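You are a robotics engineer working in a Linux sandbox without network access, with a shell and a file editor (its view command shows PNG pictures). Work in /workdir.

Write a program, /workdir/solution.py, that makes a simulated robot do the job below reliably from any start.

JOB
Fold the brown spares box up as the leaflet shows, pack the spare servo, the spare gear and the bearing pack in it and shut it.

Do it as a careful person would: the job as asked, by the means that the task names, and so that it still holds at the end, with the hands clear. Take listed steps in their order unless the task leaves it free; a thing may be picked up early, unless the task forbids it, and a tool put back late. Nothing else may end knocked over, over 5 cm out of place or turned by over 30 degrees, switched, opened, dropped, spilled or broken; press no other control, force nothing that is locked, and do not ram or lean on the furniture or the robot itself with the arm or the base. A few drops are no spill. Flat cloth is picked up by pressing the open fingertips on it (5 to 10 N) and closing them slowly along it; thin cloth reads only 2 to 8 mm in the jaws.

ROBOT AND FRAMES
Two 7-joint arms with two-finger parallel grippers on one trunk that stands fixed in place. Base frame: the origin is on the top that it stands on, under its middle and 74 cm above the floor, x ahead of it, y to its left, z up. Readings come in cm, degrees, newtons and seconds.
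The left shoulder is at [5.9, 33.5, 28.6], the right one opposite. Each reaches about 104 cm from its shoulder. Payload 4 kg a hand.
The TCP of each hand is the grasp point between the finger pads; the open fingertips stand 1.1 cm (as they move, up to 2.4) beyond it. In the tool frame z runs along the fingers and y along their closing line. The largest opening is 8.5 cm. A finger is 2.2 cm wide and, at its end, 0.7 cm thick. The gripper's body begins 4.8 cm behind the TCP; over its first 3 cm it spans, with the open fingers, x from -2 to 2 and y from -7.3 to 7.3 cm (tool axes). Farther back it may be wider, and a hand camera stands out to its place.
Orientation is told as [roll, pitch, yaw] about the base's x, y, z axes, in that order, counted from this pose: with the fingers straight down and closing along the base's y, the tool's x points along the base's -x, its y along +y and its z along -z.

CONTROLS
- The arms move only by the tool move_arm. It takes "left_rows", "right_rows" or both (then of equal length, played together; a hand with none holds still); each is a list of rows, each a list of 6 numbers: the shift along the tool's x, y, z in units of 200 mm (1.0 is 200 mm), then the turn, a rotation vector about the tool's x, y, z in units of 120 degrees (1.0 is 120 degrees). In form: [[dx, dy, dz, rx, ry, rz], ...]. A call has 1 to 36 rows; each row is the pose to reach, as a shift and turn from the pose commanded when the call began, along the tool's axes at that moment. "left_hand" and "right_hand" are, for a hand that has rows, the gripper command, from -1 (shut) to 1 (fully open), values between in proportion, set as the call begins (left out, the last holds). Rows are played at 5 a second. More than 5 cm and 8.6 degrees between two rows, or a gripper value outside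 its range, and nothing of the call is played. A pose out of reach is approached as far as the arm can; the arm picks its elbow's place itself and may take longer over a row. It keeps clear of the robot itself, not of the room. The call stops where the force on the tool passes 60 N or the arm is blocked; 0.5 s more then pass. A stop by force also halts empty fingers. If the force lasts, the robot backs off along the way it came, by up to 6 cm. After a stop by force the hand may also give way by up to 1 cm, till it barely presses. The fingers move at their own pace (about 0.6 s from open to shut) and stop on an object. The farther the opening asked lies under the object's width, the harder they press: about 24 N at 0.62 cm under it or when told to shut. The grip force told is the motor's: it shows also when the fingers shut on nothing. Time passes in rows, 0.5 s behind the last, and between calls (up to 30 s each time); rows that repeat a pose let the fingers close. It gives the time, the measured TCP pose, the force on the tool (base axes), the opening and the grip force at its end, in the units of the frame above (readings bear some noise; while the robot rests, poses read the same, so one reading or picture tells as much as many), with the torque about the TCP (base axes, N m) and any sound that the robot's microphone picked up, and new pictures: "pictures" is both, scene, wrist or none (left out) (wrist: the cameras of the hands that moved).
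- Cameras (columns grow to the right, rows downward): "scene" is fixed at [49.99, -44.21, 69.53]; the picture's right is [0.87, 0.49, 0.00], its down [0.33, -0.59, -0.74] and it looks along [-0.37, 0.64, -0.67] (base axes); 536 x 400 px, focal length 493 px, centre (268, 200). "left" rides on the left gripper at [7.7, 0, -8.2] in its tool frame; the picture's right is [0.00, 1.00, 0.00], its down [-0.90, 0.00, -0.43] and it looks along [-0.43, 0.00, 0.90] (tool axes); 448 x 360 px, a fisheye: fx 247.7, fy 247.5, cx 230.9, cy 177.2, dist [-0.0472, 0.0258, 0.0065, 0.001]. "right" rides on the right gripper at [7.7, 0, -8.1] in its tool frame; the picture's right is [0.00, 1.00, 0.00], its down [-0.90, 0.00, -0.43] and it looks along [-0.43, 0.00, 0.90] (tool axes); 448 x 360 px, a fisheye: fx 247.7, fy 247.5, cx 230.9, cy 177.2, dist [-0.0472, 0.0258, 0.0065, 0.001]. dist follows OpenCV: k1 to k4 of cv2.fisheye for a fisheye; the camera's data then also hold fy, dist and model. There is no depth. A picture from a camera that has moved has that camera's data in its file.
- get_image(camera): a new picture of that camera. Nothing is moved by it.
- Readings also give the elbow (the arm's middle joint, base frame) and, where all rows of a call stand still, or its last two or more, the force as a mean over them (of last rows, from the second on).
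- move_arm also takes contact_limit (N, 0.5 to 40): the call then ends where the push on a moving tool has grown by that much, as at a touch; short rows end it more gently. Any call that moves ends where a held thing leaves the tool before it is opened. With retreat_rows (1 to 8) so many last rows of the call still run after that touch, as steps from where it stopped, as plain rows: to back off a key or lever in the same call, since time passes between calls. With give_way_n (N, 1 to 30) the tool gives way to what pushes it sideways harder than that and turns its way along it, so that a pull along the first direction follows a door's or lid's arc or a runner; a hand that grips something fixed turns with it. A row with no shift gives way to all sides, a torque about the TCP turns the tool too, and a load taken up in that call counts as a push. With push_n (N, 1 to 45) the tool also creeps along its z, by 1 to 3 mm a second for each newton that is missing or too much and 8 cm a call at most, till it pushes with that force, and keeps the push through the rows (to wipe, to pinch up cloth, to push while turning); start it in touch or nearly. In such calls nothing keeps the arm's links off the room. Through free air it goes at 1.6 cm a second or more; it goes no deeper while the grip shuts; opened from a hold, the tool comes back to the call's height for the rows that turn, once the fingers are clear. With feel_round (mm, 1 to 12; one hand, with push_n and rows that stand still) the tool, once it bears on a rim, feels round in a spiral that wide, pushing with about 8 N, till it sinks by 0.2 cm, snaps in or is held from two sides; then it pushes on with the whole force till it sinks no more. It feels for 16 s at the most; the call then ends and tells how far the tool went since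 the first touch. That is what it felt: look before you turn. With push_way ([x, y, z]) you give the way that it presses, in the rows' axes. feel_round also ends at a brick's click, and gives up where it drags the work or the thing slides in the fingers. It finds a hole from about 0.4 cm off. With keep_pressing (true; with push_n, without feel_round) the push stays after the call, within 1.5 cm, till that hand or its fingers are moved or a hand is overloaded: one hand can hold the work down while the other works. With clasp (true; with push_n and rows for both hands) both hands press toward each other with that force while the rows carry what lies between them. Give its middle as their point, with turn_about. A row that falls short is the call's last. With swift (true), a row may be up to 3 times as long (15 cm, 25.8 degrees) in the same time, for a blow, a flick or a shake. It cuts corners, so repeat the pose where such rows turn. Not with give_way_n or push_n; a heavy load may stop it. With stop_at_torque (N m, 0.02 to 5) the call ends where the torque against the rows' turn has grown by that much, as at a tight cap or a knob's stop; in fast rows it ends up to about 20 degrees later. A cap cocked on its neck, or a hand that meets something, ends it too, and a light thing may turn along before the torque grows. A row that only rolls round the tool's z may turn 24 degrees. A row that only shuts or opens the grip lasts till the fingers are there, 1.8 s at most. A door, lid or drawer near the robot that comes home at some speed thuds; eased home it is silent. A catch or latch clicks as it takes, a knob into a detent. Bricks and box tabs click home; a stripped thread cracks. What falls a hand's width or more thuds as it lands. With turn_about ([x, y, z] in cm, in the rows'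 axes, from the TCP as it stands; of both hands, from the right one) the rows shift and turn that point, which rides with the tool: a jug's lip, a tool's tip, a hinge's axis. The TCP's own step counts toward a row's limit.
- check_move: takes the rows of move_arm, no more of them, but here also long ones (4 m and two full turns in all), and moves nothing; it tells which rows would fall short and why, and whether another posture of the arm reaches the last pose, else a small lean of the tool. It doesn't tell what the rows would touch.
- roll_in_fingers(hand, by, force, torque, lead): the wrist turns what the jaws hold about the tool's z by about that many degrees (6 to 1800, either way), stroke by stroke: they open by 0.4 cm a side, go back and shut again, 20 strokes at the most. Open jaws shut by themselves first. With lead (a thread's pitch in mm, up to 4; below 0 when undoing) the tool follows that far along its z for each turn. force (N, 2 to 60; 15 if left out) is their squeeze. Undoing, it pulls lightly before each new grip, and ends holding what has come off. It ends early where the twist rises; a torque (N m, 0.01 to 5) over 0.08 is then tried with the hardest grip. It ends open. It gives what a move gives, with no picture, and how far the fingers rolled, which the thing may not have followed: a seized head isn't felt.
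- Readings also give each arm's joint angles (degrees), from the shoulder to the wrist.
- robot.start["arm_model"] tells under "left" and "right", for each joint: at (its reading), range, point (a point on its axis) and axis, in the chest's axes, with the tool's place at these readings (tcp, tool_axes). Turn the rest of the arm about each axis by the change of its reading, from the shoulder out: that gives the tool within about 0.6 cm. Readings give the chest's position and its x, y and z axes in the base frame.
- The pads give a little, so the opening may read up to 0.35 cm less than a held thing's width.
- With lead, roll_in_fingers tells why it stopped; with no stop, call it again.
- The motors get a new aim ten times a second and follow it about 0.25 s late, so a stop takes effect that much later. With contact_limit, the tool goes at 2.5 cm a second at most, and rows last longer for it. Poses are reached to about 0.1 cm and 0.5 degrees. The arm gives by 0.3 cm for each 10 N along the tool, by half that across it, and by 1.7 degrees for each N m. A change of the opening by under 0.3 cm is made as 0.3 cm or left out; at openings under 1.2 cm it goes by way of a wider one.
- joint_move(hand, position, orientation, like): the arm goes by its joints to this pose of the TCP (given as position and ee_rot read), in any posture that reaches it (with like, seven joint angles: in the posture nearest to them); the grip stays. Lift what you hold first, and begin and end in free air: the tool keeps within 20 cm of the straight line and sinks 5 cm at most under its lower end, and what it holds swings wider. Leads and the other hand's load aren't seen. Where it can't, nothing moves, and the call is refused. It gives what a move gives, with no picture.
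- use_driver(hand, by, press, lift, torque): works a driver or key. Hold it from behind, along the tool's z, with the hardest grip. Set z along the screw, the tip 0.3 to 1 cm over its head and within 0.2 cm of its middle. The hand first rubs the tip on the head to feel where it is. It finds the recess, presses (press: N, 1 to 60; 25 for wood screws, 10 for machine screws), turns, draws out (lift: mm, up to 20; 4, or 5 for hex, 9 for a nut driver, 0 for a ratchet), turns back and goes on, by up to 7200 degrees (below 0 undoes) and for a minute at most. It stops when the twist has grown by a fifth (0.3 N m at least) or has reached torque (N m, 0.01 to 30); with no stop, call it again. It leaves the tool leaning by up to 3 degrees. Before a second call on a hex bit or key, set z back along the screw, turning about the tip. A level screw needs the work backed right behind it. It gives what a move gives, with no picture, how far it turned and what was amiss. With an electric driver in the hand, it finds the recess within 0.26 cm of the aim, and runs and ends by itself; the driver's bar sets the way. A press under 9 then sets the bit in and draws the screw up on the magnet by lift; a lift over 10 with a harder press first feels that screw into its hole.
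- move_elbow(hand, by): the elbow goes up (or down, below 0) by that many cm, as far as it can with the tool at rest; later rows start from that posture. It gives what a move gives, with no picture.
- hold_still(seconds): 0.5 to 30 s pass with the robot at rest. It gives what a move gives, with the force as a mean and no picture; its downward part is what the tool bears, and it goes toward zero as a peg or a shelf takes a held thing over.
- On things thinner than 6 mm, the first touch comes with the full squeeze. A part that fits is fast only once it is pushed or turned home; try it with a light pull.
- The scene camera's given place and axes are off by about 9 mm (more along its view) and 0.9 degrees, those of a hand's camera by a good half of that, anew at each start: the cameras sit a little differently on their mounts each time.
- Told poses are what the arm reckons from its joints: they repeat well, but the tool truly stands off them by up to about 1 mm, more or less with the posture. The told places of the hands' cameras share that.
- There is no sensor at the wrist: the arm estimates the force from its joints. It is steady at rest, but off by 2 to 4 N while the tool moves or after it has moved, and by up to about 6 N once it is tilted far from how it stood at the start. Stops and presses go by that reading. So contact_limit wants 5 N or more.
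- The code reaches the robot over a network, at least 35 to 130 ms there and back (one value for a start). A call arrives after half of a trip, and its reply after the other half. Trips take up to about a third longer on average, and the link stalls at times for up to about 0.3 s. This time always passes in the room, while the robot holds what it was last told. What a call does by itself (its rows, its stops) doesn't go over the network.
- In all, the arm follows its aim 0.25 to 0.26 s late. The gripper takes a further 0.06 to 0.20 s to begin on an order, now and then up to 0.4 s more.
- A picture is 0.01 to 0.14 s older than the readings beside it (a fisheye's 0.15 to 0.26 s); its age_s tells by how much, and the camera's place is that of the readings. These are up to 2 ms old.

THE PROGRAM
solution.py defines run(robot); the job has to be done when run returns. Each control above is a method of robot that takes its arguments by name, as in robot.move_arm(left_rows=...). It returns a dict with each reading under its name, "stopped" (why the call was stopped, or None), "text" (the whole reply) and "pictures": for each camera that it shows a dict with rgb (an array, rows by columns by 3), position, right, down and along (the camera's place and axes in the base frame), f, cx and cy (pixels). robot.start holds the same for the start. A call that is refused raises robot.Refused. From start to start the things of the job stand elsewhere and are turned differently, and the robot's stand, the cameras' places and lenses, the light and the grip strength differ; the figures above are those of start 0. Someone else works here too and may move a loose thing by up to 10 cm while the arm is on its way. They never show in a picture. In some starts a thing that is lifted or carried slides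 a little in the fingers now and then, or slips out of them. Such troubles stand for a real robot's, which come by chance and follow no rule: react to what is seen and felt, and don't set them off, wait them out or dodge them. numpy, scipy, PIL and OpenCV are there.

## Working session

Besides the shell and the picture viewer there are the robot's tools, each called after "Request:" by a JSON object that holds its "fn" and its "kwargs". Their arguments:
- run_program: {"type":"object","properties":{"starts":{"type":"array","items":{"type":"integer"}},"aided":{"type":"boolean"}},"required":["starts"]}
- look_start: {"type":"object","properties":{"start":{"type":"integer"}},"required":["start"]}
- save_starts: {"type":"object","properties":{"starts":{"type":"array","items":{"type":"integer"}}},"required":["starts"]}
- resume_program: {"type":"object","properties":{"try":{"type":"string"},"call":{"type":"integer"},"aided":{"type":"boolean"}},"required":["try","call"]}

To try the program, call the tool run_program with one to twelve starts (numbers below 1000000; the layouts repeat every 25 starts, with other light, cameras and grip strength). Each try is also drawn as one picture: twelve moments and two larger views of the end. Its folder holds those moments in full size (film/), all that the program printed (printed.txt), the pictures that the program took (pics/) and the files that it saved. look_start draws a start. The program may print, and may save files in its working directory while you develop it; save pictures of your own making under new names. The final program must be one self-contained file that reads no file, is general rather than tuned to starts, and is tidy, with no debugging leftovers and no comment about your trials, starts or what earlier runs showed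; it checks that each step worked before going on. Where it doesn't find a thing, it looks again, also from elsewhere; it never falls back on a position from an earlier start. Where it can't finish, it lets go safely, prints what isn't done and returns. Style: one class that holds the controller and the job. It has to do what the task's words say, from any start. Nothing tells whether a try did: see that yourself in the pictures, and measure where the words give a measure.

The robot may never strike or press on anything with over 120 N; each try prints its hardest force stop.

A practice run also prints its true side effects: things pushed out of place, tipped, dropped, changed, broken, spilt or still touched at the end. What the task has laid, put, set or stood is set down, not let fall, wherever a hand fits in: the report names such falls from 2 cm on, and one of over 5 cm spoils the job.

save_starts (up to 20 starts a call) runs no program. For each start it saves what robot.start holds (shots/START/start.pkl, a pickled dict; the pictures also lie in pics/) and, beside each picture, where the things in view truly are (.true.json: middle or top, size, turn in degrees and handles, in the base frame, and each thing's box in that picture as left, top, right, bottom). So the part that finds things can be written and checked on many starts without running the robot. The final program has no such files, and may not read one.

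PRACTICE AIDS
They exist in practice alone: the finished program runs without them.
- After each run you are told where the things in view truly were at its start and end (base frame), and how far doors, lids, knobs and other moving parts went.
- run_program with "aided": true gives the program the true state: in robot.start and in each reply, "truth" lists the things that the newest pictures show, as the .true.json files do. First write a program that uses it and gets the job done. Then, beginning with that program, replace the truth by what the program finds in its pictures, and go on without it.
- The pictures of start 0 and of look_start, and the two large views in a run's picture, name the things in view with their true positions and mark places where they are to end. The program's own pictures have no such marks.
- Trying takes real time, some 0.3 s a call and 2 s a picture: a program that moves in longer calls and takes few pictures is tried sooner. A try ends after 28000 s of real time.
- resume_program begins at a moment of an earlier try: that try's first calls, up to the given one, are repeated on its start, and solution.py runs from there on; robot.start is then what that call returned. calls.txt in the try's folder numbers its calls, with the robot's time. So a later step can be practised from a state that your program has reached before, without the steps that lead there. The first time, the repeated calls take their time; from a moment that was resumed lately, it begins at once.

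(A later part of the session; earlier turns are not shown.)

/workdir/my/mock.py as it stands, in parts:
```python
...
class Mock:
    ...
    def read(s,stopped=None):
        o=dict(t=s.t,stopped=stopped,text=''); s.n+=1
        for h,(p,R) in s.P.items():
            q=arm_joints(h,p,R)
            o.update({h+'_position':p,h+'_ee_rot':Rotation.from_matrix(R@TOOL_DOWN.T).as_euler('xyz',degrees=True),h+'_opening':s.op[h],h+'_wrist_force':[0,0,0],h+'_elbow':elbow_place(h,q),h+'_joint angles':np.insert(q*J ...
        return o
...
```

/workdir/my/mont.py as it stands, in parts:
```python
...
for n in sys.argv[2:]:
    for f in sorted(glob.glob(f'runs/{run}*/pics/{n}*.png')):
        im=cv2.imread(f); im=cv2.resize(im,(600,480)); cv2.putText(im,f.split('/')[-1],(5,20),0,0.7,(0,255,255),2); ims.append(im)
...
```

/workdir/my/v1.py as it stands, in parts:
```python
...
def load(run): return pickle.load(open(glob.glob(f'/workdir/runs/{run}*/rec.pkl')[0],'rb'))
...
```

```bash
cd /workdir; cat src/f_job.py; cat my/dev.py; cat my/jv.py my/jt.py
```

```text
    # ----------------------------------------------------------------------------- moving things
    def has_moved(self, before, after):
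        return np.abs(wrap(after - before)) @ [1.0, 1.0, 0.2] > 2.0

    def tow(self, goal):
        """Slide the box one leg nearer to goal."""
        stroke = tow_stroke(self.angles)
        pinch = bool(raised_sides(self.angles))
        legs = self.tow_legs(self.pose, goal if pinch else np.append(goal[:2], self.pose[2]), self.angles, stroke)
        if legs is None:
            self.make_plan()
            return
        hand, index, poses = legs[0].hand, legs[0].index, legs[0].poses
        places = to_world(poses, stroke.places[index, 1])
        turns = spin(Z, poses[:, 2]) @ stroke.turns[index, 1]
        self.make_room(hand, places, turns)
        self.go(hand, to_world(self.pose, stroke.places[index, 0]), turns[0], opening=stroke.openings[0])
        self.look()
        if self.has_moved(poses[0], self.pose):
            return
        (over, down), (turn, _) = self.placed(self.pose, stroke, index)
        if pinch:
            self.follow(hand, [over, down], turn)
            self.grip(hand, 0.0)
            if 0.12 < self.opening(hand) < 0.8:
                self.follow(hand, places[1:], turns[1:], step=1.5)
                self.pose = self.pose_held(hand, stroke, index)
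            self.release(hand, stroke.openings[0])
        else:
            way = np.append(poses[-1, :2] - self.pose[:2], 0.0)
            way *= min(1.0, 13.0 / np.linalg.norm(way))
            slip = 0.3 * way
            self.follow(hand, [over - slip / 2, down - slip / 2 + 0.7 * Z], turn)
            self.touch(hand, -1.7 * Z)
            shifts = np.linspace(0.0 * way, way + slip, int(np.linalg.norm(way + slip) / 0.65) + 2)
            self.push(hand, 12.0, -Z, [*np.zeros((5, 3)), *shifts, shifts[-1]])
            self.let_go(hand)
            self.pose = self.pose + way
        self.look()

    def pose_held(self, hand, stroke, index):
        """The box's pose, from that of the hand that pinches it."""
        position, turn = self.measured(hand)
        yaw = azimuth_of((turn @ stroke.turns[index, 1].T)[:, 0])
        return np.append((position - to_world([0, 0, yaw], stroke.places[index, 1]))[:2], yaw)

    def release(self, hand, opening):
        """Open the fingers and rise."""
        for _ in range(2):
            self.grip(hand, opening)
        self.shift(hand, 7.0 * Z)

    def carry(self, name, goals, tolls, height=0.0):
        """Pick an item up and set it down at the best of some poses.  Returns False if no arm can."""
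        stroke = self.grasps[name]
        choice = self.choose_grasp(name, goals, tolls, height)
        if choice is None:
            return False
        hand, index, goal = choice
        width, before = stroke.widths[index], self.items[name]
        places, turns = self.placed(before, stroke, index)
        self.go(hand, places[0], turns[0], opening=min(width + 3.0, 8.5))
        if name not in self.see_items(self.views_of(self.shoot([hand]))):
            self.seek_item(name)
            return True
        if self.has_moved(before, self.items[name]):
            return True
        (over, down), (turn, _) = self.placed(self.items[name], stroke, index)
        (above, set_down), (end_turn, _) = self.placed(goal, stroke, index)
        self.make_room(hand, np.array([above, set_down]), end_turn)
        self.follow(hand, [over, down + 3.0 * Z], turn)
        self.touch(hand, -3.0 * Z, limit=10.0, step=0.5)
        self.grip(hand, width - 1.0)

        def holding():
            return -0.7 < self.opening(hand) - width < 0.9

        if holding() and not self.shift(hand, over - down):
            try:
                self.go(hand, above + height * Z, end_turn, load=name)
            except Unfinished:
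                if holding():
                    raise
        if holding():
            self.follow(hand, [self.position[hand] * [1, 1, 0] + (set_down[2] + height + 2.5) * Z])
            self.touch(hand, -2.6 * Z, limit=8.0, step=0.3)
        self.release(hand, width + 1.4)
        if name not in self.see_items(self.views_of(self.shoot())):
            self.seek_item(name)
        return True

    def clear_items(self):
        """Move the items that lie where the box or the hands will have to go."""
        for name in ITEMS:
            for _ in range(5):
                if name in self.packed or self.in_the_way(self.items[name][None])[0] <= 0:
                    break
                spots = self.free_spots(name)
                if not self.carry(name, spots, 0.1 * np.linalg.norm(spots[:, :2] - self.items[name][:2], axis=-1)):
                    break

    def pack(self, name):
        """Put an item on its place on the box's floor."""
        for _ in range(8):
            x, y, _ = np.abs(to_local(self.pose, self.items[name] * [1, 1, 0]))
            if x < 6.8 and y < 4.6:
                self.packed.append(name)
                return
            slot = to_world(self.pose, [*ITEMS[name].slot, 0.0])
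            if not self.carry(name, slot + np.arange(0.0, 360.0, 30.0)[:, None] * Z, np.zeros(12), CARD):
                spots = self.free_spots(name)
                reach = np.max([self.grasp_costs(hand, name, spots).min(-1) for hand in HANDS], 0)
                if not self.carry(name, spots, reach):
                    break
        raise Unfinished(f"the {name} could not be packed")

    # ---------------------------------------------------------------------------------- folding
    def reach_station(self):
        """Get the box to where the next step can be done.  Returns the working hand and both variants."""
        for _ in range(14):
            self.clear_items()
            entry = self.plan[0]
            cost, *choice = self.assign(self.pose, entry.name)
            cost += self.step_room(self.pose, entry.name, self.angles)[0]
            off = np.linalg.norm(self.pose[:2] - entry.pose[:2])
            if cost < max(entry.cost + 2.5, FAIR_COST) and off < 3.0:
                return choice
            if off < 0.7 and (abs(wrap(self.pose[2] - entry.pose[2])) < 2.0 or not raised_sides(self.angles)):
                self.make_plan()
            else:
                self.tow(entry.pose)
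        raise Unfinished("the box could not be moved to where the arms reach it")

    def engage(self):
        """Bring both hands over their places for the next step.  Returns the working hand and both paths."""
        for _ in range(4):
            hand, i, k = self.reach_station()
            step, before = self.steps[self.plan[0].name], self.pose
            moves = [(OTHER[hand], step.hold, k), (hand, step.work, i)]
            hovers = {arm: [part[0] for part in self.placed(before, stroke, index)] for arm, stroke, index in moves}
            if self.arm_gap(OTHER[hand], *hovers[OTHER[hand]], 0.0) < 2.0:
                moves.reverse()
            arm, stroke, _ = moves[0]
            self.go(arm, *hovers[arm], opening=stroke.openings[0])
            arm, stroke, _ = moves[1]
            try:
                self.travel(arm, *hovers[arm], opening=stroke.openings[0])
            except Unfinished:
                for arm in HANDS:
                    self.park(arm)
                continue
            self.look()
            if not self.has_moved(before, self.pose):
                return hand, self.placed(self.pose, step.work, i), self.placed(self.pose, step.hold, k)
        raise Unfinished("the hands could not be brought to the box")

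    def overbend(self, hand, seconds):
        """Make up for the arm's give at the end of a swing, and stay there while the crease sets."""
        goal = self.position[hand]
        for _ in range(2):
            lag = goal - self.measured(hand)[0]
            if np.linalg.norm(lag) > 0.12 and np.linalg.norm(self.force(hand)) < 20.0:
                self.shift(hand, lag * min(1.0, 0.7 / np.linalg.norm(lag)))
        self.wait(seconds)

    def swing_panel(self, name, hand, places, turns, attempt):
        """Crease a panel or an ear, then let it spring back under the fingers."""
        swing = np.array([state[name] for state in self.steps[name].work.states])
        outward = spin(Z, self.pose[2]) @ PANELS[name][2]
        if name in CREASES:
            places = places - np.outer((np.arange(len(swing)) > 1) * np.clip(1 - swing / 60, 0, 1), 0.15 * attempt * outward)
        self.follow(hand, places[1:], turns[1:])
        self.overbend(hand, {"inner wall": 3.0, "lid flap": 0.5}.get(name, 15.0))
        self.follow(hand, places[swing > 0.4 * swing[-1]][::-2])
        self.shift(hand, (1.5 * outward if name in CREASES else 0.0) + 0.5 * Z)

    def raise_front_wall(self, hand, places, turns):
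        self.follow(hand, places[1:2], turns[1:2])
        self.grip(hand, 0.0)
        if self.opening(hand) > 0.12:
            self.follow(hand, places[2:])
            self.wait(5.0)
            self.follow(hand, places[-1:-8:-1])
        for _ in range(2):
            self.grip(hand, 4.0)

    def latch_inner_wall(self, hand):
        """Roll the inner wall over, press it against the ears and rub it down until its tabs click home."""
        frame = spin(Z, self.pose[2])
        turn, inward = (frame.T @ self.turn[hand])[None], frame @ Y
        places = to_world(self.pose, on_tips(turn, roll_path(self.angles)[0])[0])
        self.follow(hand, places[:6], step=1.0)
        self.clicked = False
        for squeeze in (31.0, 35.0):
            if self.follow(hand, places[6:], step=0.15):
                break
            for _ in range(12):
                if self.force(hand) @ inward > squeeze or self.shift(hand, -0.3 * inward, step=0.15):
                    break
            for _ in range(10):
                home = self.clicked
                if np.linalg.norm(self.force(hand)) > 52.0 or self.shift(hand, -0.22 * Z, step=0.11) or home:
                    break
            if self.clicked:
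                break
            self.follow(hand, [self.measured(hand)[0] - 0.7 * inward], step=0.3)
            places = np.repeat([self.position[hand] + (places[-1] - self.position[hand]) * Z], 7, 0)
        self.follow(hand, [self.measured(hand)[0] + 0.3 * Z], step=0.3)
        self.shift(hand, 1.5 * inward, step=0.5)
        if self.clicked:
            over, ridge = to_world(self.pose, on_tips(turn, np.array([[0.0, -4.5, 7.0], [0.0, -7.3, 7.0]]))[0])
            self.follow(hand, [over, ridge], step=2.0)
            self.touch(hand, -2.5 * Z)
            self.push(hand, 45.0, -Z, np.zeros((20, 3)))
            self.let_go(hand, rise=1.0)

    def raise_back_wall(self, hand, places, turns):
        self.follow(hand, places[1:3], turns[1:3], step=1.0)
        self.follow(hand, places[3:])
        self.wait(15.0)
        self.follow(hand, places[:12:-1])
        self.shift(hand, spin(Z, self.pose[2]) @ [0.0, 3.0, 3.0])

    def shut_lid(self, rear, paths):
        front, phases, frame = OTHER[rear], self.steps["lid"].work.phases, spin(Z, self.pose[2])

        def part(hand, phase, step, **options):
            places, turns = paths[hand]
            return self.follow(hand, places[phases == phase], turns[phases == phase], step=step, **options)

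        self.take_hold(front, paths[front][0][1], frame @ BRACE, 35.0)
        part(rear, "push", 2.0)
        self.let_go(front, -frame @ BRACE, 0.2)
        part(front, "unbrace", 2.0)
        part(front, "reach", 4.0)
        part(front, "take", 0.5)
        part(rear, "stop", 3.0)
        tucked = not part(front, "tuck", 0.3, contact_limit=18.0)
        part(front, "leave", 0.15)
        part(front, "over", 2.0)
        if tucked and not part(front, "press", 0.2, contact_limit=20.0):
            self.wait(15.0)
        self.shift(front, 3.0 * Z, step=0.3)
        self.shift(rear, frame @ [0.0, 2.0, 0.0], step=0.3)
        self.shift(front, 7.0 * Z)
        self.shift(rear, 10.0 * Z)

    def fold_next(self, attempt):
        """Try the next step of the plan once.  Returns its name and whether it worked."""
        hand, (places, turns), held = self.engage()
        name = self.plan[0].name
        if name == "lid":
            self.shut_lid(hand, {hand: (places, turns), OTHER[hand]: held})
        else:
            self.follow(hand, places[:1], turns[:1])
            self.follow(OTHER[hand], held[0][:1], held[1][:1])
            self.take_hold(OTHER[hand], held[0][-1], -Z, 45.0 if name == "wall top" else 38.0)
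            if name == "front wall":
                self.raise_front_wall(hand, places, turns)
            elif name == "wall top":
                self.latch_inner_wall(hand)
            elif name == "back wall":
                self.raise_back_wall(hand, places, turns)
            else:
                self.swing_panel(name, hand, places, turns, attempt)
            height = max(self.position[hand][2] + 4.0, 9.5)
            self.follow(hand, [np.append(place[:2], height) for place in (self.position[hand], places[0])])
            self.let_go(OTHER[hand])
        self.look(OUTCOME[name])
        return name, self.angles.get(name, 0.0) >= ENOUGH[name]

    # ---------------------------------------------------------------------------------- the job
    def do_job(self):
        self.survey()
        self.make_plan()
        self.reach_station()
        self.study_blank()
        self.do_steps()

    def do_steps(self):
        attempt = 0
        while self.plan:
            if self.plan[0].name == "lid":
                self.reach_station()
                for name in ITEMS:
                    if name not in self.packed:
                        self.pack(name)
            name, worked = self.fold_next(attempt)
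            attempt = 0 if worked else attempt + 1
            if worked:
                self.done.append(self.plan.pop(0).name)
            elif attempt == 4:
                raise Unfinished(f"the {name} did not stay folded")
        for hand in HANDS:
            self.park(hand)


# ---- dev only
import pickle, time, base64, zlib, traceback
np.set_printoptions(suppress=True, linewidth=200, precision=1)
USE_TRUTH = False
REC = []
class Spy:
    def __init__(s, robot):
        s._r = robot; s.start = robot.start; s.Refused = robot.Refused; s.n = 0; s.T = {}; s.fresh = set(); s.note(robot.start)
    def note(s, o):
        for t in o.get('truth', []): s.T[t['name']] = t; s.fresh.add(t['name'])
    def __getattr__(s, k):
        f = getattr(s._r, k)
        def g(**a):
            s.n += 1; o = f(**a); s.note(o); t = o.get('text', '')
            for l in t.split('\n'):
                if 'heard' in l: print('   ', s.n, l[:100])
                if 'out of reach' in l: print('   ', s.n, 'SHORT', l[:200])
            st = o.get('stopped')
            if st and 'as was asked' not in st: print('   ', s.n, 'STOP', st[:150])
            return o
        return g
    def box(s):
        t = s.T.get('brown spares box')
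        if t is None: return None, {}
        return np.array([*t['centre'][:2], t['yaw']]), {n[17:]: t['now'] for n, t in s.T.items() if 'now' in t and n in s.fresh and n.startswith('brown')}
def short(n): return ''.join(x[0] for x in n.split()) if ' ' in n else n
def wrapm(name, fn):
    old = getattr(BoxPacker, name); setattr(BoxPacker, name, lambda s, *a, **k: fn(old, s, *a, **k))
def _shoot(old, s, *a, **k):
    s.robot.fresh = set(); out = old(s, *a, **k); s.shots = out; return out
wrapm('shoot', _shoot)
def _look(old, s, outcome=None):
    prior = (s.pose.copy(), dict(s.angles)); err = None
    if USE_TRUTH:
        V = s.views_of(s.shoot()); G = [{**s.angles, **outcome}, s.angles] if outcome else [s.angles]
        fit = read_box(V, G, list(outcome or ())[:3], s.pose); s.pose, s.angles = fit.pose, fit.angles; s.see_items(V)
        info = f'f{sum(fit.found.values())} m{sum(fit.missing.values())}'
    else:
        old(s, outcome); info = ''
    p, A = s.robot.box()
    if p is not None:
        REC.append(dict(shots=[(c, {**q, 'rgb': cv2.imencode('.jpg', q['rgb'], [1, 97])[1]}, b) for c, q, b in s.shots], prior=prior, outcome=outcome, truth=(p, A), gains=s.gains, mounts=dict(s.mounts), table=s.table,
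                        items={n: s.robot.T.get(n) for n in ITEMS}, n=s.robot.n))
        d = wrap(s.pose - p)
        if outcome or np.abs(d) @ [1, 1, .2] > 0.5:
            print('  look', s.robot.n, p, 'err', d.round(2).tolist(), info, {short(k): (round(float(s.angles.get(k, 0))), round(v)) for k, v in A.items() if k in (outcome or ()) or abs(v - s.angles.get(k, 0)) > 6}, s.robot.T['brown spares box']['tilt'] or '')
        if USE_TRUTH:
            s.pose = np.array([*p[:2], p[2] + np.clip(d[2], -.5, .5)]); s.angles = {**s.angles, **A}
    elif outcome: print('  look', s.robot.n, s.pose, {short(k): round(float(s.angles.get(k, 0))) for k in outcome})
wrapm('look', _look)
def _plan(old, s):
    t = time.time(); old(s); o = ''; last = None
    for p in s.plan:
        if last is None or (p.pose != last).any(): o += f' | {p.pose.round()}'
        last = p.pose; o += f" {short(p.name)}:{p.cost:.0f}"
    print('plan', s.pose.round(), f'{time.time() - t:.0f}s', o)
wrapm('make_plan', _plan)
def _tow(old, s, goal):
    a = s.pose; old(s, goal); print('  tow', s.robot.n, a.round(), '->', s.pose, 'goal', goal.round())
wrapm('tow', _tow)
def _carry(old, s, name, *a):
    p = s.items[name]; r = old(s, name, *a); t = s.robot.T.get(name)
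    print('  carry', s.robot.n, name, p.round(), '->', s.items[name], r, t and (t['centre'], t['tilt'])); return r
wrapm('carry', _carry)
KEYS = ('gains', 'mounts', 'table', 'pose', 'angles', 'items', 'packed', 'done', 'plan')
STATES = {}
def keep(s):
    STATES[s.robot.n + getattr(s, 'n0', 0)] = pickle.dumps(({k: getattr(s, k) for k in KEYS}, ROOM, s.position, s.turn))
def _fold(old, s, attempt):
    keep(s); print(f'== {s.robot.n + getattr(s, "n0", 0)} {s.plan[0].name} t={s.reading["t"]:.0f}'); return old(s, attempt)
wrapm('fold_next', _fold)
def _pack(old, s, name):
    keep(s); print(f'== {s.robot.n + getattr(s, "n0", 0)} pack {name}'); return old(s, name)
wrapm('pack', _pack)
def _over(old, s, hand, seconds):
    old(s, hand, seconds)
    if VERBOSE: print('  top', hand, s.force(hand), 'j3', s.posture(hand)[1])
wrapm('overbend', _over)
VERBOSE = False
ROOM = None; _rd = room_distances
def room_distances(*a):
    global ROOM
    ROOM = a; return _rd(*a)
def dev_run(robot, body, state=None):
    global ROOM
    b = BoxPacker(Spy(robot)); t0 = time.time()
    if state:
        b.n0, blob = state; d, ROOM, b.position, b.turn = pickle.loads(zlib.decompress(base64.b64decode(blob))); b.__dict__.update(d); b.room = _rd(*ROOM)
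    try: body(b); print('FINISHED')
    except Unfinished as e: print('UNFINISHED', e, b.robot.n); print(''.join(traceback.format_tb(e.__traceback__)[-3:])[-600:])
    finally:
        print(f't={b.reading["t"]:.0f} calls={b.robot.n} real={time.time() - t0:.0f}')
        pickle.dump(REC, open('rec.pkl', 'wb')); pickle.dump(STATES, open('states.pkl', 'wb'))
def rd(s, h, tag='', cams=()):
    u = spin(Z, s.pose[2]); p, R = s.measured(h); s.robot.fresh = set()
    for c in cams: s.robot.get_image(camera=c)
    q, A = s.robot.box(); o = ''
    if cams:
        o = f"box {to_local(s.pose, [*q[:2], 0])[:2].round(1).tolist()} " + str({short(k): round(v) for k, v in A.items() if abs(v - s.seen.get(k, -9)) > 1.5 and (k in s.seen or abs(v) > 2)}).replace("'", '')
        s.seen.update({k: v for k, v in A.items() if abs(v - s.seen.get(k, -9)) > 1.5})
    print(tag, 'tip', to_local(s.pose, p + TIP * R[:, 2]).round(2).tolist(), 'lag', ((s.position[h] - p) @ u).round(2).tolist(), 'F', s.force(h) @ u, o)
BoxPacker.seen = {}
def run(robot): dev_run(robot, BoxPacker.do_steps if STATE else BoxPacker.do_job, STATE)
USE_TRUTH = True; VERBOSE = True
def run(robot): dev_run(robot, BoxPacker.do_steps if STATE else BoxPacker.do_job, STATE)
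```

```bash
cd /workdir; ls runs | tail -12; cat runs/066_start1/printed.txt | cut -c1-260 | head -80; ls runs/066_start1 runs/066_start1/film; ls runs/066_start1/pics | wc -l
```

```text
057_start22
058_start22
059_start22
060_start22
061_start22
062_start22
063_start22
064_start22
065_start22
066_start0
066_start1
066_start14
plan [ 15. -15. 167.] 13s  | [ 14. -18. 167.] ls:6 | [ 30.  21. 317.] rs:8 rbe:1 lbe:5 rfe:3 lfe:4 iw:1 fw:3 wt:7 lf:4 llw:7 rlw:7 bw:4 lid:5
  carry 31 spare servo [  5.  15. -21.] -> [  2.4  13.9 -61.1] True ([2.0, 14.0, 1.0], 0)
  carry 50 spare gear [19. 12.  0.] -> [ 38.1 -50.    0. ] True ([38.2, -50.0, 1.0], 0)
  tow 65 [ 15. -15. 167.] -> [ 13.8 -18.7 167.6] goal [ 14. -18. 167.]
== 94 left side t=164
  look 121 [ 13.8 -18.7 167. ] err [0.1, -0.06, 0.39]  {'ls': (85, 84)} 
== 121 right side t=216
    134 SHORT left hand out of reach, approached as far as the arm can: row 1 (row 1: the arm can't take that pose from this posture; short by 0.0 cm and 3.0 degrees)
  tow 140 [ 14. -19. 167.] -> [  14.5   -6.9 -106.9] goal [ 30.  21. 317.]
    150 SHORT left hand out of reach, approached as far as the arm can: row 1 (row 1: the arm can't take that pose from this posture; short by 0.0 cm and 4.0 degrees)
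  tow 156 [  14.   -7. -107.] -> [  15.3   -0.8 -117.7] goal [ 30.  21. 317.]
  tow 172 [  15.   -1. -118.] -> [  19.6   13.1 -137.4] goal [ 30.  21. 317.]
    193 STOP stopped in row 3 (left hand): the held thing left the tool; the commanded pose is now the measured one
UNFINISHED the box was lost from sight 211
  File "solution.py", line 1848, in <lambda>
    old = getattr(BoxPacker, name); setattr(BoxPacker, name, lambda s, *a, **k: fn(old, s, *a, **k))
                                                                                ~~^^^^^^^^^^^^^^^^^
  File "solution.py", line 1859, in _look
    old(s, outcome); info = ''
    ~~~^^^^^^^^^^^^
  File "solution.py", line 1522, in look
    raise Unfinished("the box was lost from sight")

t=342 calls=211 real=173
runs/066_start1:
calls.txt
film
film.png
pics
printed.txt
rec.pkl
solution.py
states.pkl

runs/066_start1/film:
00_0s.png
01_24s.png
02_61s.png
03_88s.png
04_104s.png
05_131s.png
06_159s.png
07_190s.png
08_236s.png
09_268s.png
10_290s.png
11_342s.png
128
```

```bash
cd /workdir; cat runs/066_start0/printed.txt | cut -c1-260 | head -120
```

```text
plan [16. 14.  9.] 12s  | [22. 15.  9.] rs:2 ls:3 rfe:2 | [23. -1.  9.] rbe:1 lfe:6 lbe:8 iw:5 fw:5 wt:7 rlw:6 llw:6 | [ 23. -28.   9.] lf:4 bw:7 | [ 23. -30.   9.] lid:10
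  carry 30 spare servo [ 17. -14. -37.] -> [ -6.  -14.4  -0.1] True ([-6.0, -14.0, 1.0], 0)
  carry 51 spare gear [  4. -12.   0.] -> [-1.8 53.9  0. ] True ([-2.0, 54.0, 1.0], 0)
  tow 66 [16. 14.  9.] -> [22.3 15.4  7.6] goal [22. 15.  9.]
== 96 right side t=168
  look 122 [22.2 15.4  8. ] err [-0.0, -0.02, -0.2]  {'rs': (82, 84)} 
== 122 left side t=224
  look 150 [22.3 15.4  8. ] err [-0.13, -0.06, -0.32]  {'ls': (84, 83)} 
== 150 right front ear t=279
  look 174 [22.2 15.4  8. ] err [0.02, -0.09, -0.49]  {'rfe': (93, 94)} 
== 174 right back ear t=323
  tow 192 [22. 15.  8.] -> [23.3 -1.3  8.8] goal [23. -1.  9.]
  look 216 [23.4 -1.4  9. ] err [-0.27, 0.16, -0.78]  {'rbe': (94, 92)} 
== 216 left front ear t=394
    230 STOP stopped in row 20 (right hand): the arm was blocked; the commanded pose is now the measured one
  look 240 [24.4 -0.7 12. ] err [-0.17, -0.01, 0.37]  {'lfe': (21, 22)} 1
== 240 left front ear t=440
  tow 256 [24. -1. 12.] -> [23.3 -1.3  8.7] goal [23. -1.  9.]
    270 STOP stopped in row 20 (right hand): the arm was blocked; the commanded pose is now the measured one
    272 STOP stopped in row 5 (right hand): the force on the tool passed its limit at 60 N (the readings are from after the stop); the commanded pose is now the me
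  look 280 [24.8  2.8  6. ] err [-0.09, -0.21, 0.27]  {'lfe': (97, 24)} 1
== 280 left back ear t=500
  tow 296 [25.  3.  6.] -> [23.2 -1.2  8.5] goal [23. -1.  9.]
  look 321 [23.3 -1.1  9. ] err [-0.08, 0.01, -0.58]  {'lfe': (97, 24), 'ls': (84, 78), 'lbe': (92, 92)} 1
== 321 inner wall t=564
  look 346 [23.4 -1.1  9. ] err [-0.14, 0.03, -0.27]  {'iw': (66, 67), 'lfe': (97, 36), 'ls': (84, 67)} 1
== 346 front wall t=599
  carry 350 bearing pack [ 11. -41.  11.] -> [19.5 -7.9 75. ] True ([17.8, 60.9, 1.1], 0)
  carry 354 bearing pack [19. -8. 75.] -> [-23.2 -44.1  18.5] True ([17.8, 60.9, 1.1], 0)
  look 381 [23.4 -1.1  9. ] err [-0.19, 0.04, -0.58]  {'fw': (47, 47), 'iw': (37, 34), 'lfe': (97, 67), 'ls': (84, 66)} 
== 381 wall top t=649
  carry 431 bearing pack [ 12. -42. -11.] -> [17.7 60.9 65. ] True ([17.8, 60.9, 1.1], 0)
    446 SHORT right hand out of reach, approached as far as the arm can: row 33 (row 33: the arm would meet the other arm; short by 0.4 cm and 0.0 degrees)
    448 SHORT right hand out of reach, approached as far as the arm can: row 1 (row 1: the arm would meet the other arm; short by 0.4 cm and 0.0 degrees)
  look 455 [23.5 -1.1  8. ] err [-0.19, -0.04, 0.61]  {'rfe': (93, 93), 'rs': (82, 78), 'fw': (54, 53), 'wt': (1, 2), 'iw': (37, 35), 'lfe': (97, 77), 'ls': (84, 75)} 
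== 455 wall top t=790
    470 SHORT right hand out of reach, approached as far as the arm can: row 29 (row 29: the arm would meet the other arm; short by 0.3 cm and 0.0 degrees)
    472 SHORT right hand out of reach, approached as far as the arm can: row 2 (row 2: the arm would meet the other arm; short by 0.7 cm and 0.0 degrees)
  look 479 [23.5 -1.2  8. ] err [-0.17, 0.0, 0.52]  {'rfe': (93, 94), 'rs': (82, 78), 'fw': (54, 53), 'wt': (0, 2), 'iw': (38, 35), 'lfe': (97, 78), 'ls': (84, 78)} 
== 479 wall top t=824
    494 SHORT right hand out of reach, approached as far as the arm can: row 31 (row 31: the arm would meet the other arm; short by 0.3 cm and 0.0 degrees)
    496 SHORT right hand out of reach, approached as far as the arm can: row 1 (row 1: the arm would meet the other arm; short by 0.4 cm and 0.0 degrees)
  look 503 [23.5 -1.2  8. ] err [-0.16, 0.01, 0.56]  {'rfe': (93, 93), 'rs': (82, 78), 'fw': (54, 53), 'wt': (1, 2), 'iw': (37, 35), 'lfe': (97, 79), 'ls': (84, 78)} 
== 503 wall top t=858
    518 SHORT right hand out of reach, approached as far as the arm can: row 30 (row 30: the arm would meet the other arm; short by 0.3 cm and 0.0 degrees)
    520 SHORT right hand out of reach, approached as far as the arm can: row 2 (row 2: the arm would meet the other arm; short by 0.7 cm and 0.0 degrees)
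  look 527 [23.5 -1.2  8. ] err [-0.16, -0.01, 0.47]  {'rfe': (93, 93), 'rs': (82, 78), 'fw': (54, 53), 'wt': (2, 2), 'iw': (36, 35), 'lfe': (97, 79), 'ls': (84, 78)} 
UNFINISHED the wall top did not stay folded 527
  File "solution.py", line 1909, in dev_run
    try: body(b); print('FINISHED')
         ~~~~^^^
  File "solution.py", line 1801, in do_job
    self.do_steps()
    ~~~~~~~~~~~~~^^
  File "solution.py", line 1816, in do_steps
    raise Unfinished(f"the {name} did not stay folded")

t=892 calls=527 real=423
```

```bash
cd /workdir; sed -n 120,200p runs/066_start1/calls.txt | cut -c1-200; ls runs/066_start1/pics | grep png | sed -n 20,70p | tr '\n' ' '
```

```text
120 216.7 s get_image
121 216.9 s get_image
122 227.9 s move_arm
123 230.1 s move_arm
124 230.9 s move_arm
125 234.2 s move_arm
126 235.0 s move_arm
127 236.1 s hold_still
128 236.2 s get_image
129 236.4 s get_image
130 236.5 s get_image
131 238.0 s move_arm
132 239.9 s move_arm
133 245.7 s move_arm
134 247.6 s move_arm
135 249.0 s move_arm
136 250.1 s move_arm
137 251.2 s hold_still
138 251.3 s get_image
139 251.4 s get_image
140 251.6 s get_image
141 253.9 s move_arm
142 254.8 s move_arm
143 255.9 s hold_still
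144 256.0 s get_image
145 256.1 s get_image
146 256.3 s get_image
147 257.8 s move_arm
148 259.6 s move_arm
149 261.5 s move_arm
150 263.6 s move_arm
151 265.0 s move_arm
152 266.0 s move_arm
153 267.1 s hold_still
154 267.3 s get_image
155 267.4 s get_image
156 267.5 s get_image
157 269.9 s move_arm
158 271.0 s move_arm
159 272.1 s hold_still
160 272.2 s get_image
161 272.3 s get_image
162 272.5 s get_image
163 274.0 s move_arm
164 275.8 s move_arm
165 278.5 s move_arm
166 280.5 s move_arm
167 281.9 s move_arm
168 283.0 s move_arm
169 284.1 s hold_still
170 284.2 s get_image
171 284.4 s get_image
172 284.5 s get_image
173 287.7 s move_arm
174 288.5 s move_arm
175 289.7 s hold_still
176 289.8 s get_image
177 289.9 s get_image
178 290.1 s get_image
179 291.8 s move_arm
180 293.6 s move_arm
181 297.6 s move_arm
182 299.0 s move_arm
183 300.4 s move_arm
184 301.5 s move_arm
185 302.6 s hold_still
186 302.7 s get_image
187 302.8 s get_image
188 302.9 s get_image
189 310.4 s move_arm
190 311.2 s move_arm
191 312.4 s hold_still
192 312.5 s get_image
193 314.7 s move_arm
194 318.4 s move_arm
195 319.2 s move_arm
196 321.7 s move_arm
197 322.5 s move_arm
198 323.6 s hold_still
199 323.8 s get_image
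200 327.0 s move_arm
075_left.png 076_right.png 077_scene.png 081_left.png 086_left.png 091_left.png 098_right.png 103_right.png 109_right.png 111_scene.png 118_left.png 119_right.png 120_scene.png 139_left.png 140_right.png 141_scene.png 149_left.png 150_right.png 151_scene.png 160_left.png 161_right.png 162_scene.png 166_left.png 167_right.png 168_scene.png 176_left.png 177_right.png 178_scene.png 182_left.png 183_right.png 184_scene.png 192_left.png 193_right.png 194_scene.png 198_left.png 199_right.png 200_scene.png 208_left.png 209_right.png 210_scene.png 214_right.png 222_left.png 226_left.png 230_left.png 235_left.png 
```

```bash
cd /workdir; cat > my/tile.py <<'F'
import sys,cv2,numpy as np,glob
run=sys.argv[1]; cols=int(sys.argv[2]); ims=[]
for n in sys.argv[3:]:
    f=glob.glob(f'runs/{run}*/pics/{n}*.png')[0]; im=cv2.imread(f); im=cv2.resize(im,(536,400)); cv2.putText(im,n,(5,20),0,0.6,(0,0,255),2); ims.append(im)
while len(ims)%cols: ims.append(ims[0]*0)
cv2.imwrite('my/m.png',np.vstack([np.hstack(ims[i:i+cols]) for i in range(0,len(ims),cols)]))
F
python my/tile.py 066_start1/ 3 2>/dev/null; sed -i 's#runs/{run}\*/pics#runs/{run}/pics#' my/tile.py; python my/tile.py 066_start1 3 151_s 149_l 150_r 162_s 160_l 161_r 178_s 176_l 177_r
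```

```text
(no output)
```

View /workdir/my/m.png

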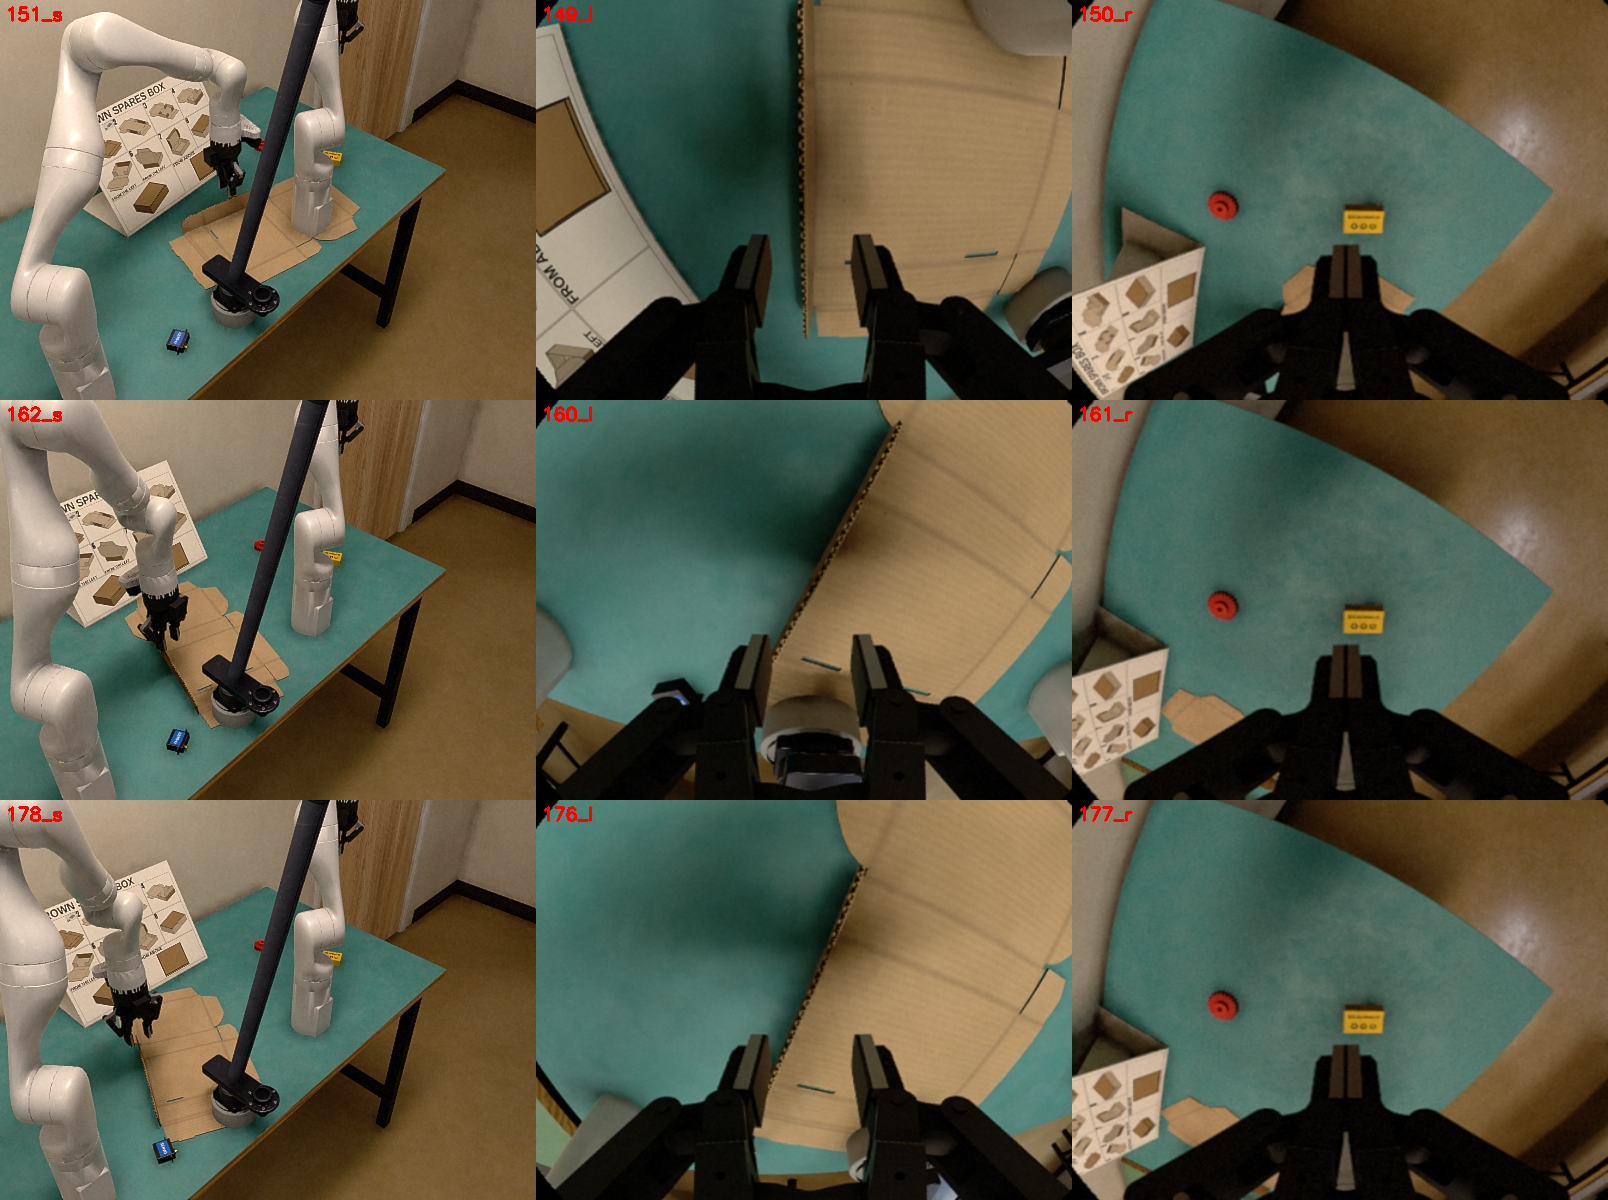

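```bash
cd /workdir; python - <<'F'
import pickle,json,glob,numpy as np
exec(open('src/a_geom.py').read())
S=pickle.load(open('runs/066_start1/states.pkl','rb'))
for k,v in S.items():
    d,ROOM,_,_=pickle.loads(v); print(k,ROOM,d['table'],d['pose'])
for f in sorted(glob.glob('shots/1/*.true.json')+glob.glob('shots/1/pics/*.true.json')):
    for t in json.load(open(f)):
        if 'leaf' in t['name']: print(f,t)
F
cat my/v1.py | head -60; ls my
```

```text
94 (array([ 47., -18., -84.]), [(array([ 63.23997879, -79.48204041,   0.        ]), array([-0.99994794,  0.01020346,  0.        ]))]) [[ -8.14034462 -78.75367737]
 [ 63.23997879 -79.48204041]
 [ 64.50982666  44.96419525]
 [ -6.87049484  45.69255829]] [ 13.83604072 -18.71575229 167.60745618]
121 (array([ 47., -18., -84.]), [(array([ 63.23997879, -79.48204041,   0.        ]), array([-0.99994794,  0.01020346,  0.        ]))]) [[ -8.14034462 -78.75367737]
 [ 63.23997879 -79.48204041]
 [ 64.50982666  44.96419525]
 [ -6.87049484  45.69255829]] [ 13.90001218 -18.76384866 167.39017126]
import sys,glob,pickle; sys.path.insert(0,'/workdir')
exec(''.join(open(f).read() for f in sorted(glob.glob('/workdir/src/*.py'))))
np.set_printoptions(suppress=True, linewidth=200, precision=1)
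sh=lambda n:''.join(x[0] for x in n.split())
def load(run): return pickle.load(open(glob.glob(f'/workdir/runs/{run}*/rec.pkl')[0],'rb'))
def views(r): return [make_view(c,{**q,'rgb':cv2.imdecode(q['rgb'],1)},r['gains'][c],r['mounts'][c],b) for c,q,b in r['shots']]
def draw(r,V,fits,f='/workdir/my/m.png',z=1):
    out=[]
    for v,(c,q,b) in zip(V,r['shots']):
        im=cv2.imdecode(q['rgb'],1)[...,::-1].copy(); im=cv2.resize(im,None,fx=z,fy=z)
        for (pose,ang),col in zip(fits,[(0,255,0),(0,0,255),(255,0,0)]):
            for p in project(v,folded(pose,ang,RIM_PANEL,RIM_POINT)): 
                if np.abs(p).max()<2000: cv2.circle(im,tuple(int(x) for x in (p+.5)*z),1,col,-1)
        out.append(cv2.copyMakeBorder(im,0,int(400*z)-im.shape[0],0,0,0))
    cv2.imwrite(f,np.hstack(out))
if __name__=='__main__':
  for r in load(sys.argv[1]):
    if not r['outcome']: continue
    V=views(r); pose,A=r['prior']; O=r['outcome']; o=''
    for a in ({**A,**O},A):
        f=fit_box(V,pose,a,dict.fromkeys(O,12.))
        o+=f" | {merit(f)} "+' '.join(f"{sh(k)}={f.angles[k]:.0f}~{f.doubt[k]:.0f}+{f.found[k]}-{f.missing[k]}" for k in list(O)[:3])
    print(r['n'],[round(r['truth'][1].get(k,-99)) for k in list(O)[:3]],o)
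    if str(r['n']) in sys.argv[2:]: draw(r,V,[(r['truth'][0],{**A,**r['truth'][1]})])
dev.py
e1.py
e10.py
e11.py
e12.py
e13.py
e14.py
e15.py
e16.py
e17.py
e18.py
e19.py
e2.py
e20.py
e21.py
e22.py
e23.py
e24.py
e25.py
e26.py
e27.py
e28.py
e29.py
e3.py
e30.py
e31.py
e32.py
e33.py
e34.py
e35.py
e36.py
e37.py
e38.py
e4.py
e5.py
e6.py
e7.py
e8.py
e9.py
hands.png
jt.py
jv.py
last.sh
lay.py
leafA.png
leafB.png
lib0.py
m.png
m2.png
mk.sh
mock.py
mont.py
o0.png
o1.png
o1.txt
o2.png
o2.txt
off.py
orthoall.png
p1.py
p2.py
p3.py
scenes.png
scenes2.png
src_old
t1.py
t2.py
t3.py
t4.py
t5.py
t6.py
t7.py
t8.py
tile.py
v1.py
v2.py
v3.py
world.pkl
x1.py
x2.pyTraceback (most recent call last):
  File "<stdin>", line 8, in <module>
TypeError: string indices must be integers, not 'str'
```

```bash
cd /workdir; ls shots | tr '\n' ' '; ls shots/1 shots/1/pics; python - <<'F'
import json,glob
f=sorted(glob.glob('shots/1/**/*scene.true.json',recursive=True))[0]
d=json.load(open(f)); print(type(d), list(d)[:5] if isinstance(d,dict) else '')
for t in (d['things'] if 'things' in d else d.values()):
    if 'leaf' in t['name'] or 'spares box'==t['name'][-10:]: print(t)
F
cat my/mock.py
```

```text
0 1 10 11 12 13 14 15 16 17 18 19 2 20 21 22 23 24 3 4 5 6 7 8 9 shots/1:
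pics
start.pkl

shots/1/pics:
000_left.json
000_left.png
000_left.true.json
000_right.json
000_right.png
000_right.true.json
000_scene.json
000_scene.png
000_scene.true.json
<class 'dict'> ['time_s', 'things']
{'name': 'brown spares box', 'centre': [15.4, -15.1, 0.2], 'size': [19.3, 15.3, 0.3], 'yaw': 167.0, 'tilt': 0, 'foot_top_z': [0.0, 0.3], 'box': [188, 208, 282, 268]}
{'name': 'box leaflet', 'centre': [46.6, -17.8, 13.3], 'size': [42.0, 19.3, 26.5], 'yaw': -85.0, 'tilt': 0, 'foot_top_z': [0.0, 26.5], 'box': [67, 64, 237, 238]}
import pickle,time,sys,glob,traceback
exec(compile(''.join(open(f).read() for f in sorted(glob.glob('src/*.py'))),'solution.py','exec'))
np.set_printoptions(suppress=True,linewidth=200,precision=0)
W=pickle.load(open('my/world.pkl','rb'))
class Mock:
    class Refused(Exception): pass
    def __init__(s,n):
        s.start=pickle.load(open(f'shots/{n}/start.pkl','rb')); s.P={}; s.op={h:8.5 for h in HANDS}; s.t=0; s.n=0; s.width=0.29; s.minroom=99
        for h in HANDS:
            d=(np.array(s.start[h+'_position'])-SHOULDER[h])*[1,1,0]; p=SHOULDER[h]*[1,1,0]+np.clip(np.linalg.norm(d),32,40)*unit(d)+44*Z
            s.P[h]=(p,tool_turn(azimuth_of(d)))
        s.start=s.read()
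    def read(s,stopped=None):
        o=dict(t=s.t,stopped=stopped,text=''); s.n+=1
        for h,(p,R) in s.P.items():
            q=arm_joints(h,p,R)
            o.update({h+'_position':p,h+'_ee_rot':Rotation.from_matrix(R@TOOL_DOWN.T).as_euler('xyz',degrees=True),h+'_opening':s.op[h],h+'_wrist_force':[0,0,0],h+'_elbow':elbow_place(h,q),h+'_joint angles':np.insert(q*JOINT_SIGN[h],2,0)})
        return o
    def hold_still(s,seconds): s.t+=seconds; return s.read()
    def move_arm(s,**k):
        h='left' if 'left_rows' in k else 'right'; rows=np.array(k[h+'_rows']); p,R=s.P[h]; assert 1<=len(rows)<=36
        d=np.diff(np.vstack([np.zeros(6),rows]),axis=0); assert np.linalg.norm(d[:,:3],axis=1).max()*20<=5.0
        rot=Rotation.from_rotvec(np.vstack([np.zeros(3),rows[:,3:]*120]),degrees=True); assert np.degrees((rot[:-1].inv()*rot[1:]).magnitude().max())<8.6
        if h+'_hand' in k: s.op[h]=max((k[h+'_hand']+1)*4.25,s.width)
        st=None
        if k.get('contact_limit',99)<6: rows=rows[:max(1,len(rows)*8//18)]; st='as was asked'
        P=p+20*rows[:,:3]@R.T; RR=R@rot[1:len(rows)+1].as_matrix(); q=arm_joints(h,P,RR); B=arm_balls(h,P,RR,s.op[h])
        o=OTHER[h]; g=ball_gap(B,arm_balls(o,*s.P[o],s.op[o])).min(); j=joint_room(q).min(); r=s.b.room_gap(B).min()
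        if j<-1.5 or g<0.5 or r<0.3: print('   WARN',s.where,h,'joint',round(j),np.minimum(q-JOINT_LOW,JOINT_HIGH-q).min(0).argmin(),'gap',round(g,1),'room',round(r,1),[f.name for f in traceback.extract_stack()[-6:-1]])
        s.P[h]=(P[-1],RR[-1]); s.t+=0.2*len(rows)+0.6; return s.read(st)
class B(BoxPacker):
    def survey(s):
        w=s.w; s.table=w['table']; s.room=room_distances(w['leaflet'],w['walls']); s.pose=w['pose']; s.items={k:v.copy() for k,v in w['items'].items() if np.isfinite(v).all()}; s.items['spare gear'][2]=0
    def shoot(s,c=CAMERAS): s.robot.t+=0.5; return [0]
    def views_of(s,x): return x
    def calibrate(s,v,p): s.robot.ncal=len(v)
    def see_items(s,v): return list(ITEMS)
    def look(s,outcome=None): s.angles={**s.angles,**(outcome or {})}
    def fold_next(s,a): s.robot.where=s.plan[0].name; return super().fold_next(a)
    def park(s,h): s.parks+=1; super().park(h)
    def tow(s,g): s.tows+=1; s.robot.where='tow'; super().tow(g)
    def route(s,hand,start,goal,opening,load):
        t=time.time(); r=super().route(hand,start,goal,opening,load)
        if r is not None and time.time()-t>2: print('   slow route',round(time.time()-t),len(r))
        if r is None:
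            o=''
            for q in (start,goal):
                p,R=arm_pose(hand,q); Bl=arm_balls(hand,p,R,opening)
                o+=f' | p{p} q{q} room {s.room_gap(Bl):.1f} loose {s.loose_gap(Bl,load):.1f} other {ball_gap(Bl,s.standing_balls(OTHER[hand])):.1f}'
            print('   NOROUTE',s.robot.where,hand,load,o,'other at',s.position[OTHER[hand]],[f.name for f in traceback.extract_stack()[-6:-1]],f'{time.time()-t:.0f}s')
            pickle.dump((hand,start,goal,opening,load,s.pose,s.angles,s.items,s.reading,s.w),open(f'my/route_{n}_{s.robot.n}.pkl','wb'))
        return r
    def choose_grasp(s,name,*a):
        c=super().choose_grasp(name,*a); s.c=c
        if c: s.robot.width=s.grasps[name].widths[c[1]]
        return c
    def carry(s,name,*a):
        s.robot.where=name; p=s.items[name]; r=super().carry(name,*a); s.robot.width=0.29
        if r: s.items[name]=s.c[2]
        s.log+=f' {name.split()[1]}{p[:2]}->'+(f'{s.c[0][0]}{s.c[2][:2]}' if r else 'NONE'); return r
for n in map(int,sys.argv[1:]):
    m=Mock(n); b=B(m); m.b=b; m.where=''; m.ncal=0; b.w=W[n]; b.parks=b.tows=0; b.log=''; t0=time.time()
    try: b.do_job(); r='ok'
    except Unfinished as e: r=f'FAIL {m.where}: {e} {[f.name for f in traceback.extract_tb(e.__traceback__)[2:]]}'
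    print(n,r,f't={m.t:.0f} calls={m.n} cpu={time.time()-t0:.0f} parks={b.parks} tows={b.tows} cal={m.ncal}',b.log,flush=True)
```

```bash
cd /workdir; python my/tile.py 066_start1 3 194_s 192_l 200_s 198_l 210_s 208_l; sed -n 175,200p runs/066_start1/calls.txt | head -3
```

```text
175 289.7 s hold_still
176 289.8 s get_image
177 289.9 s get_image
```

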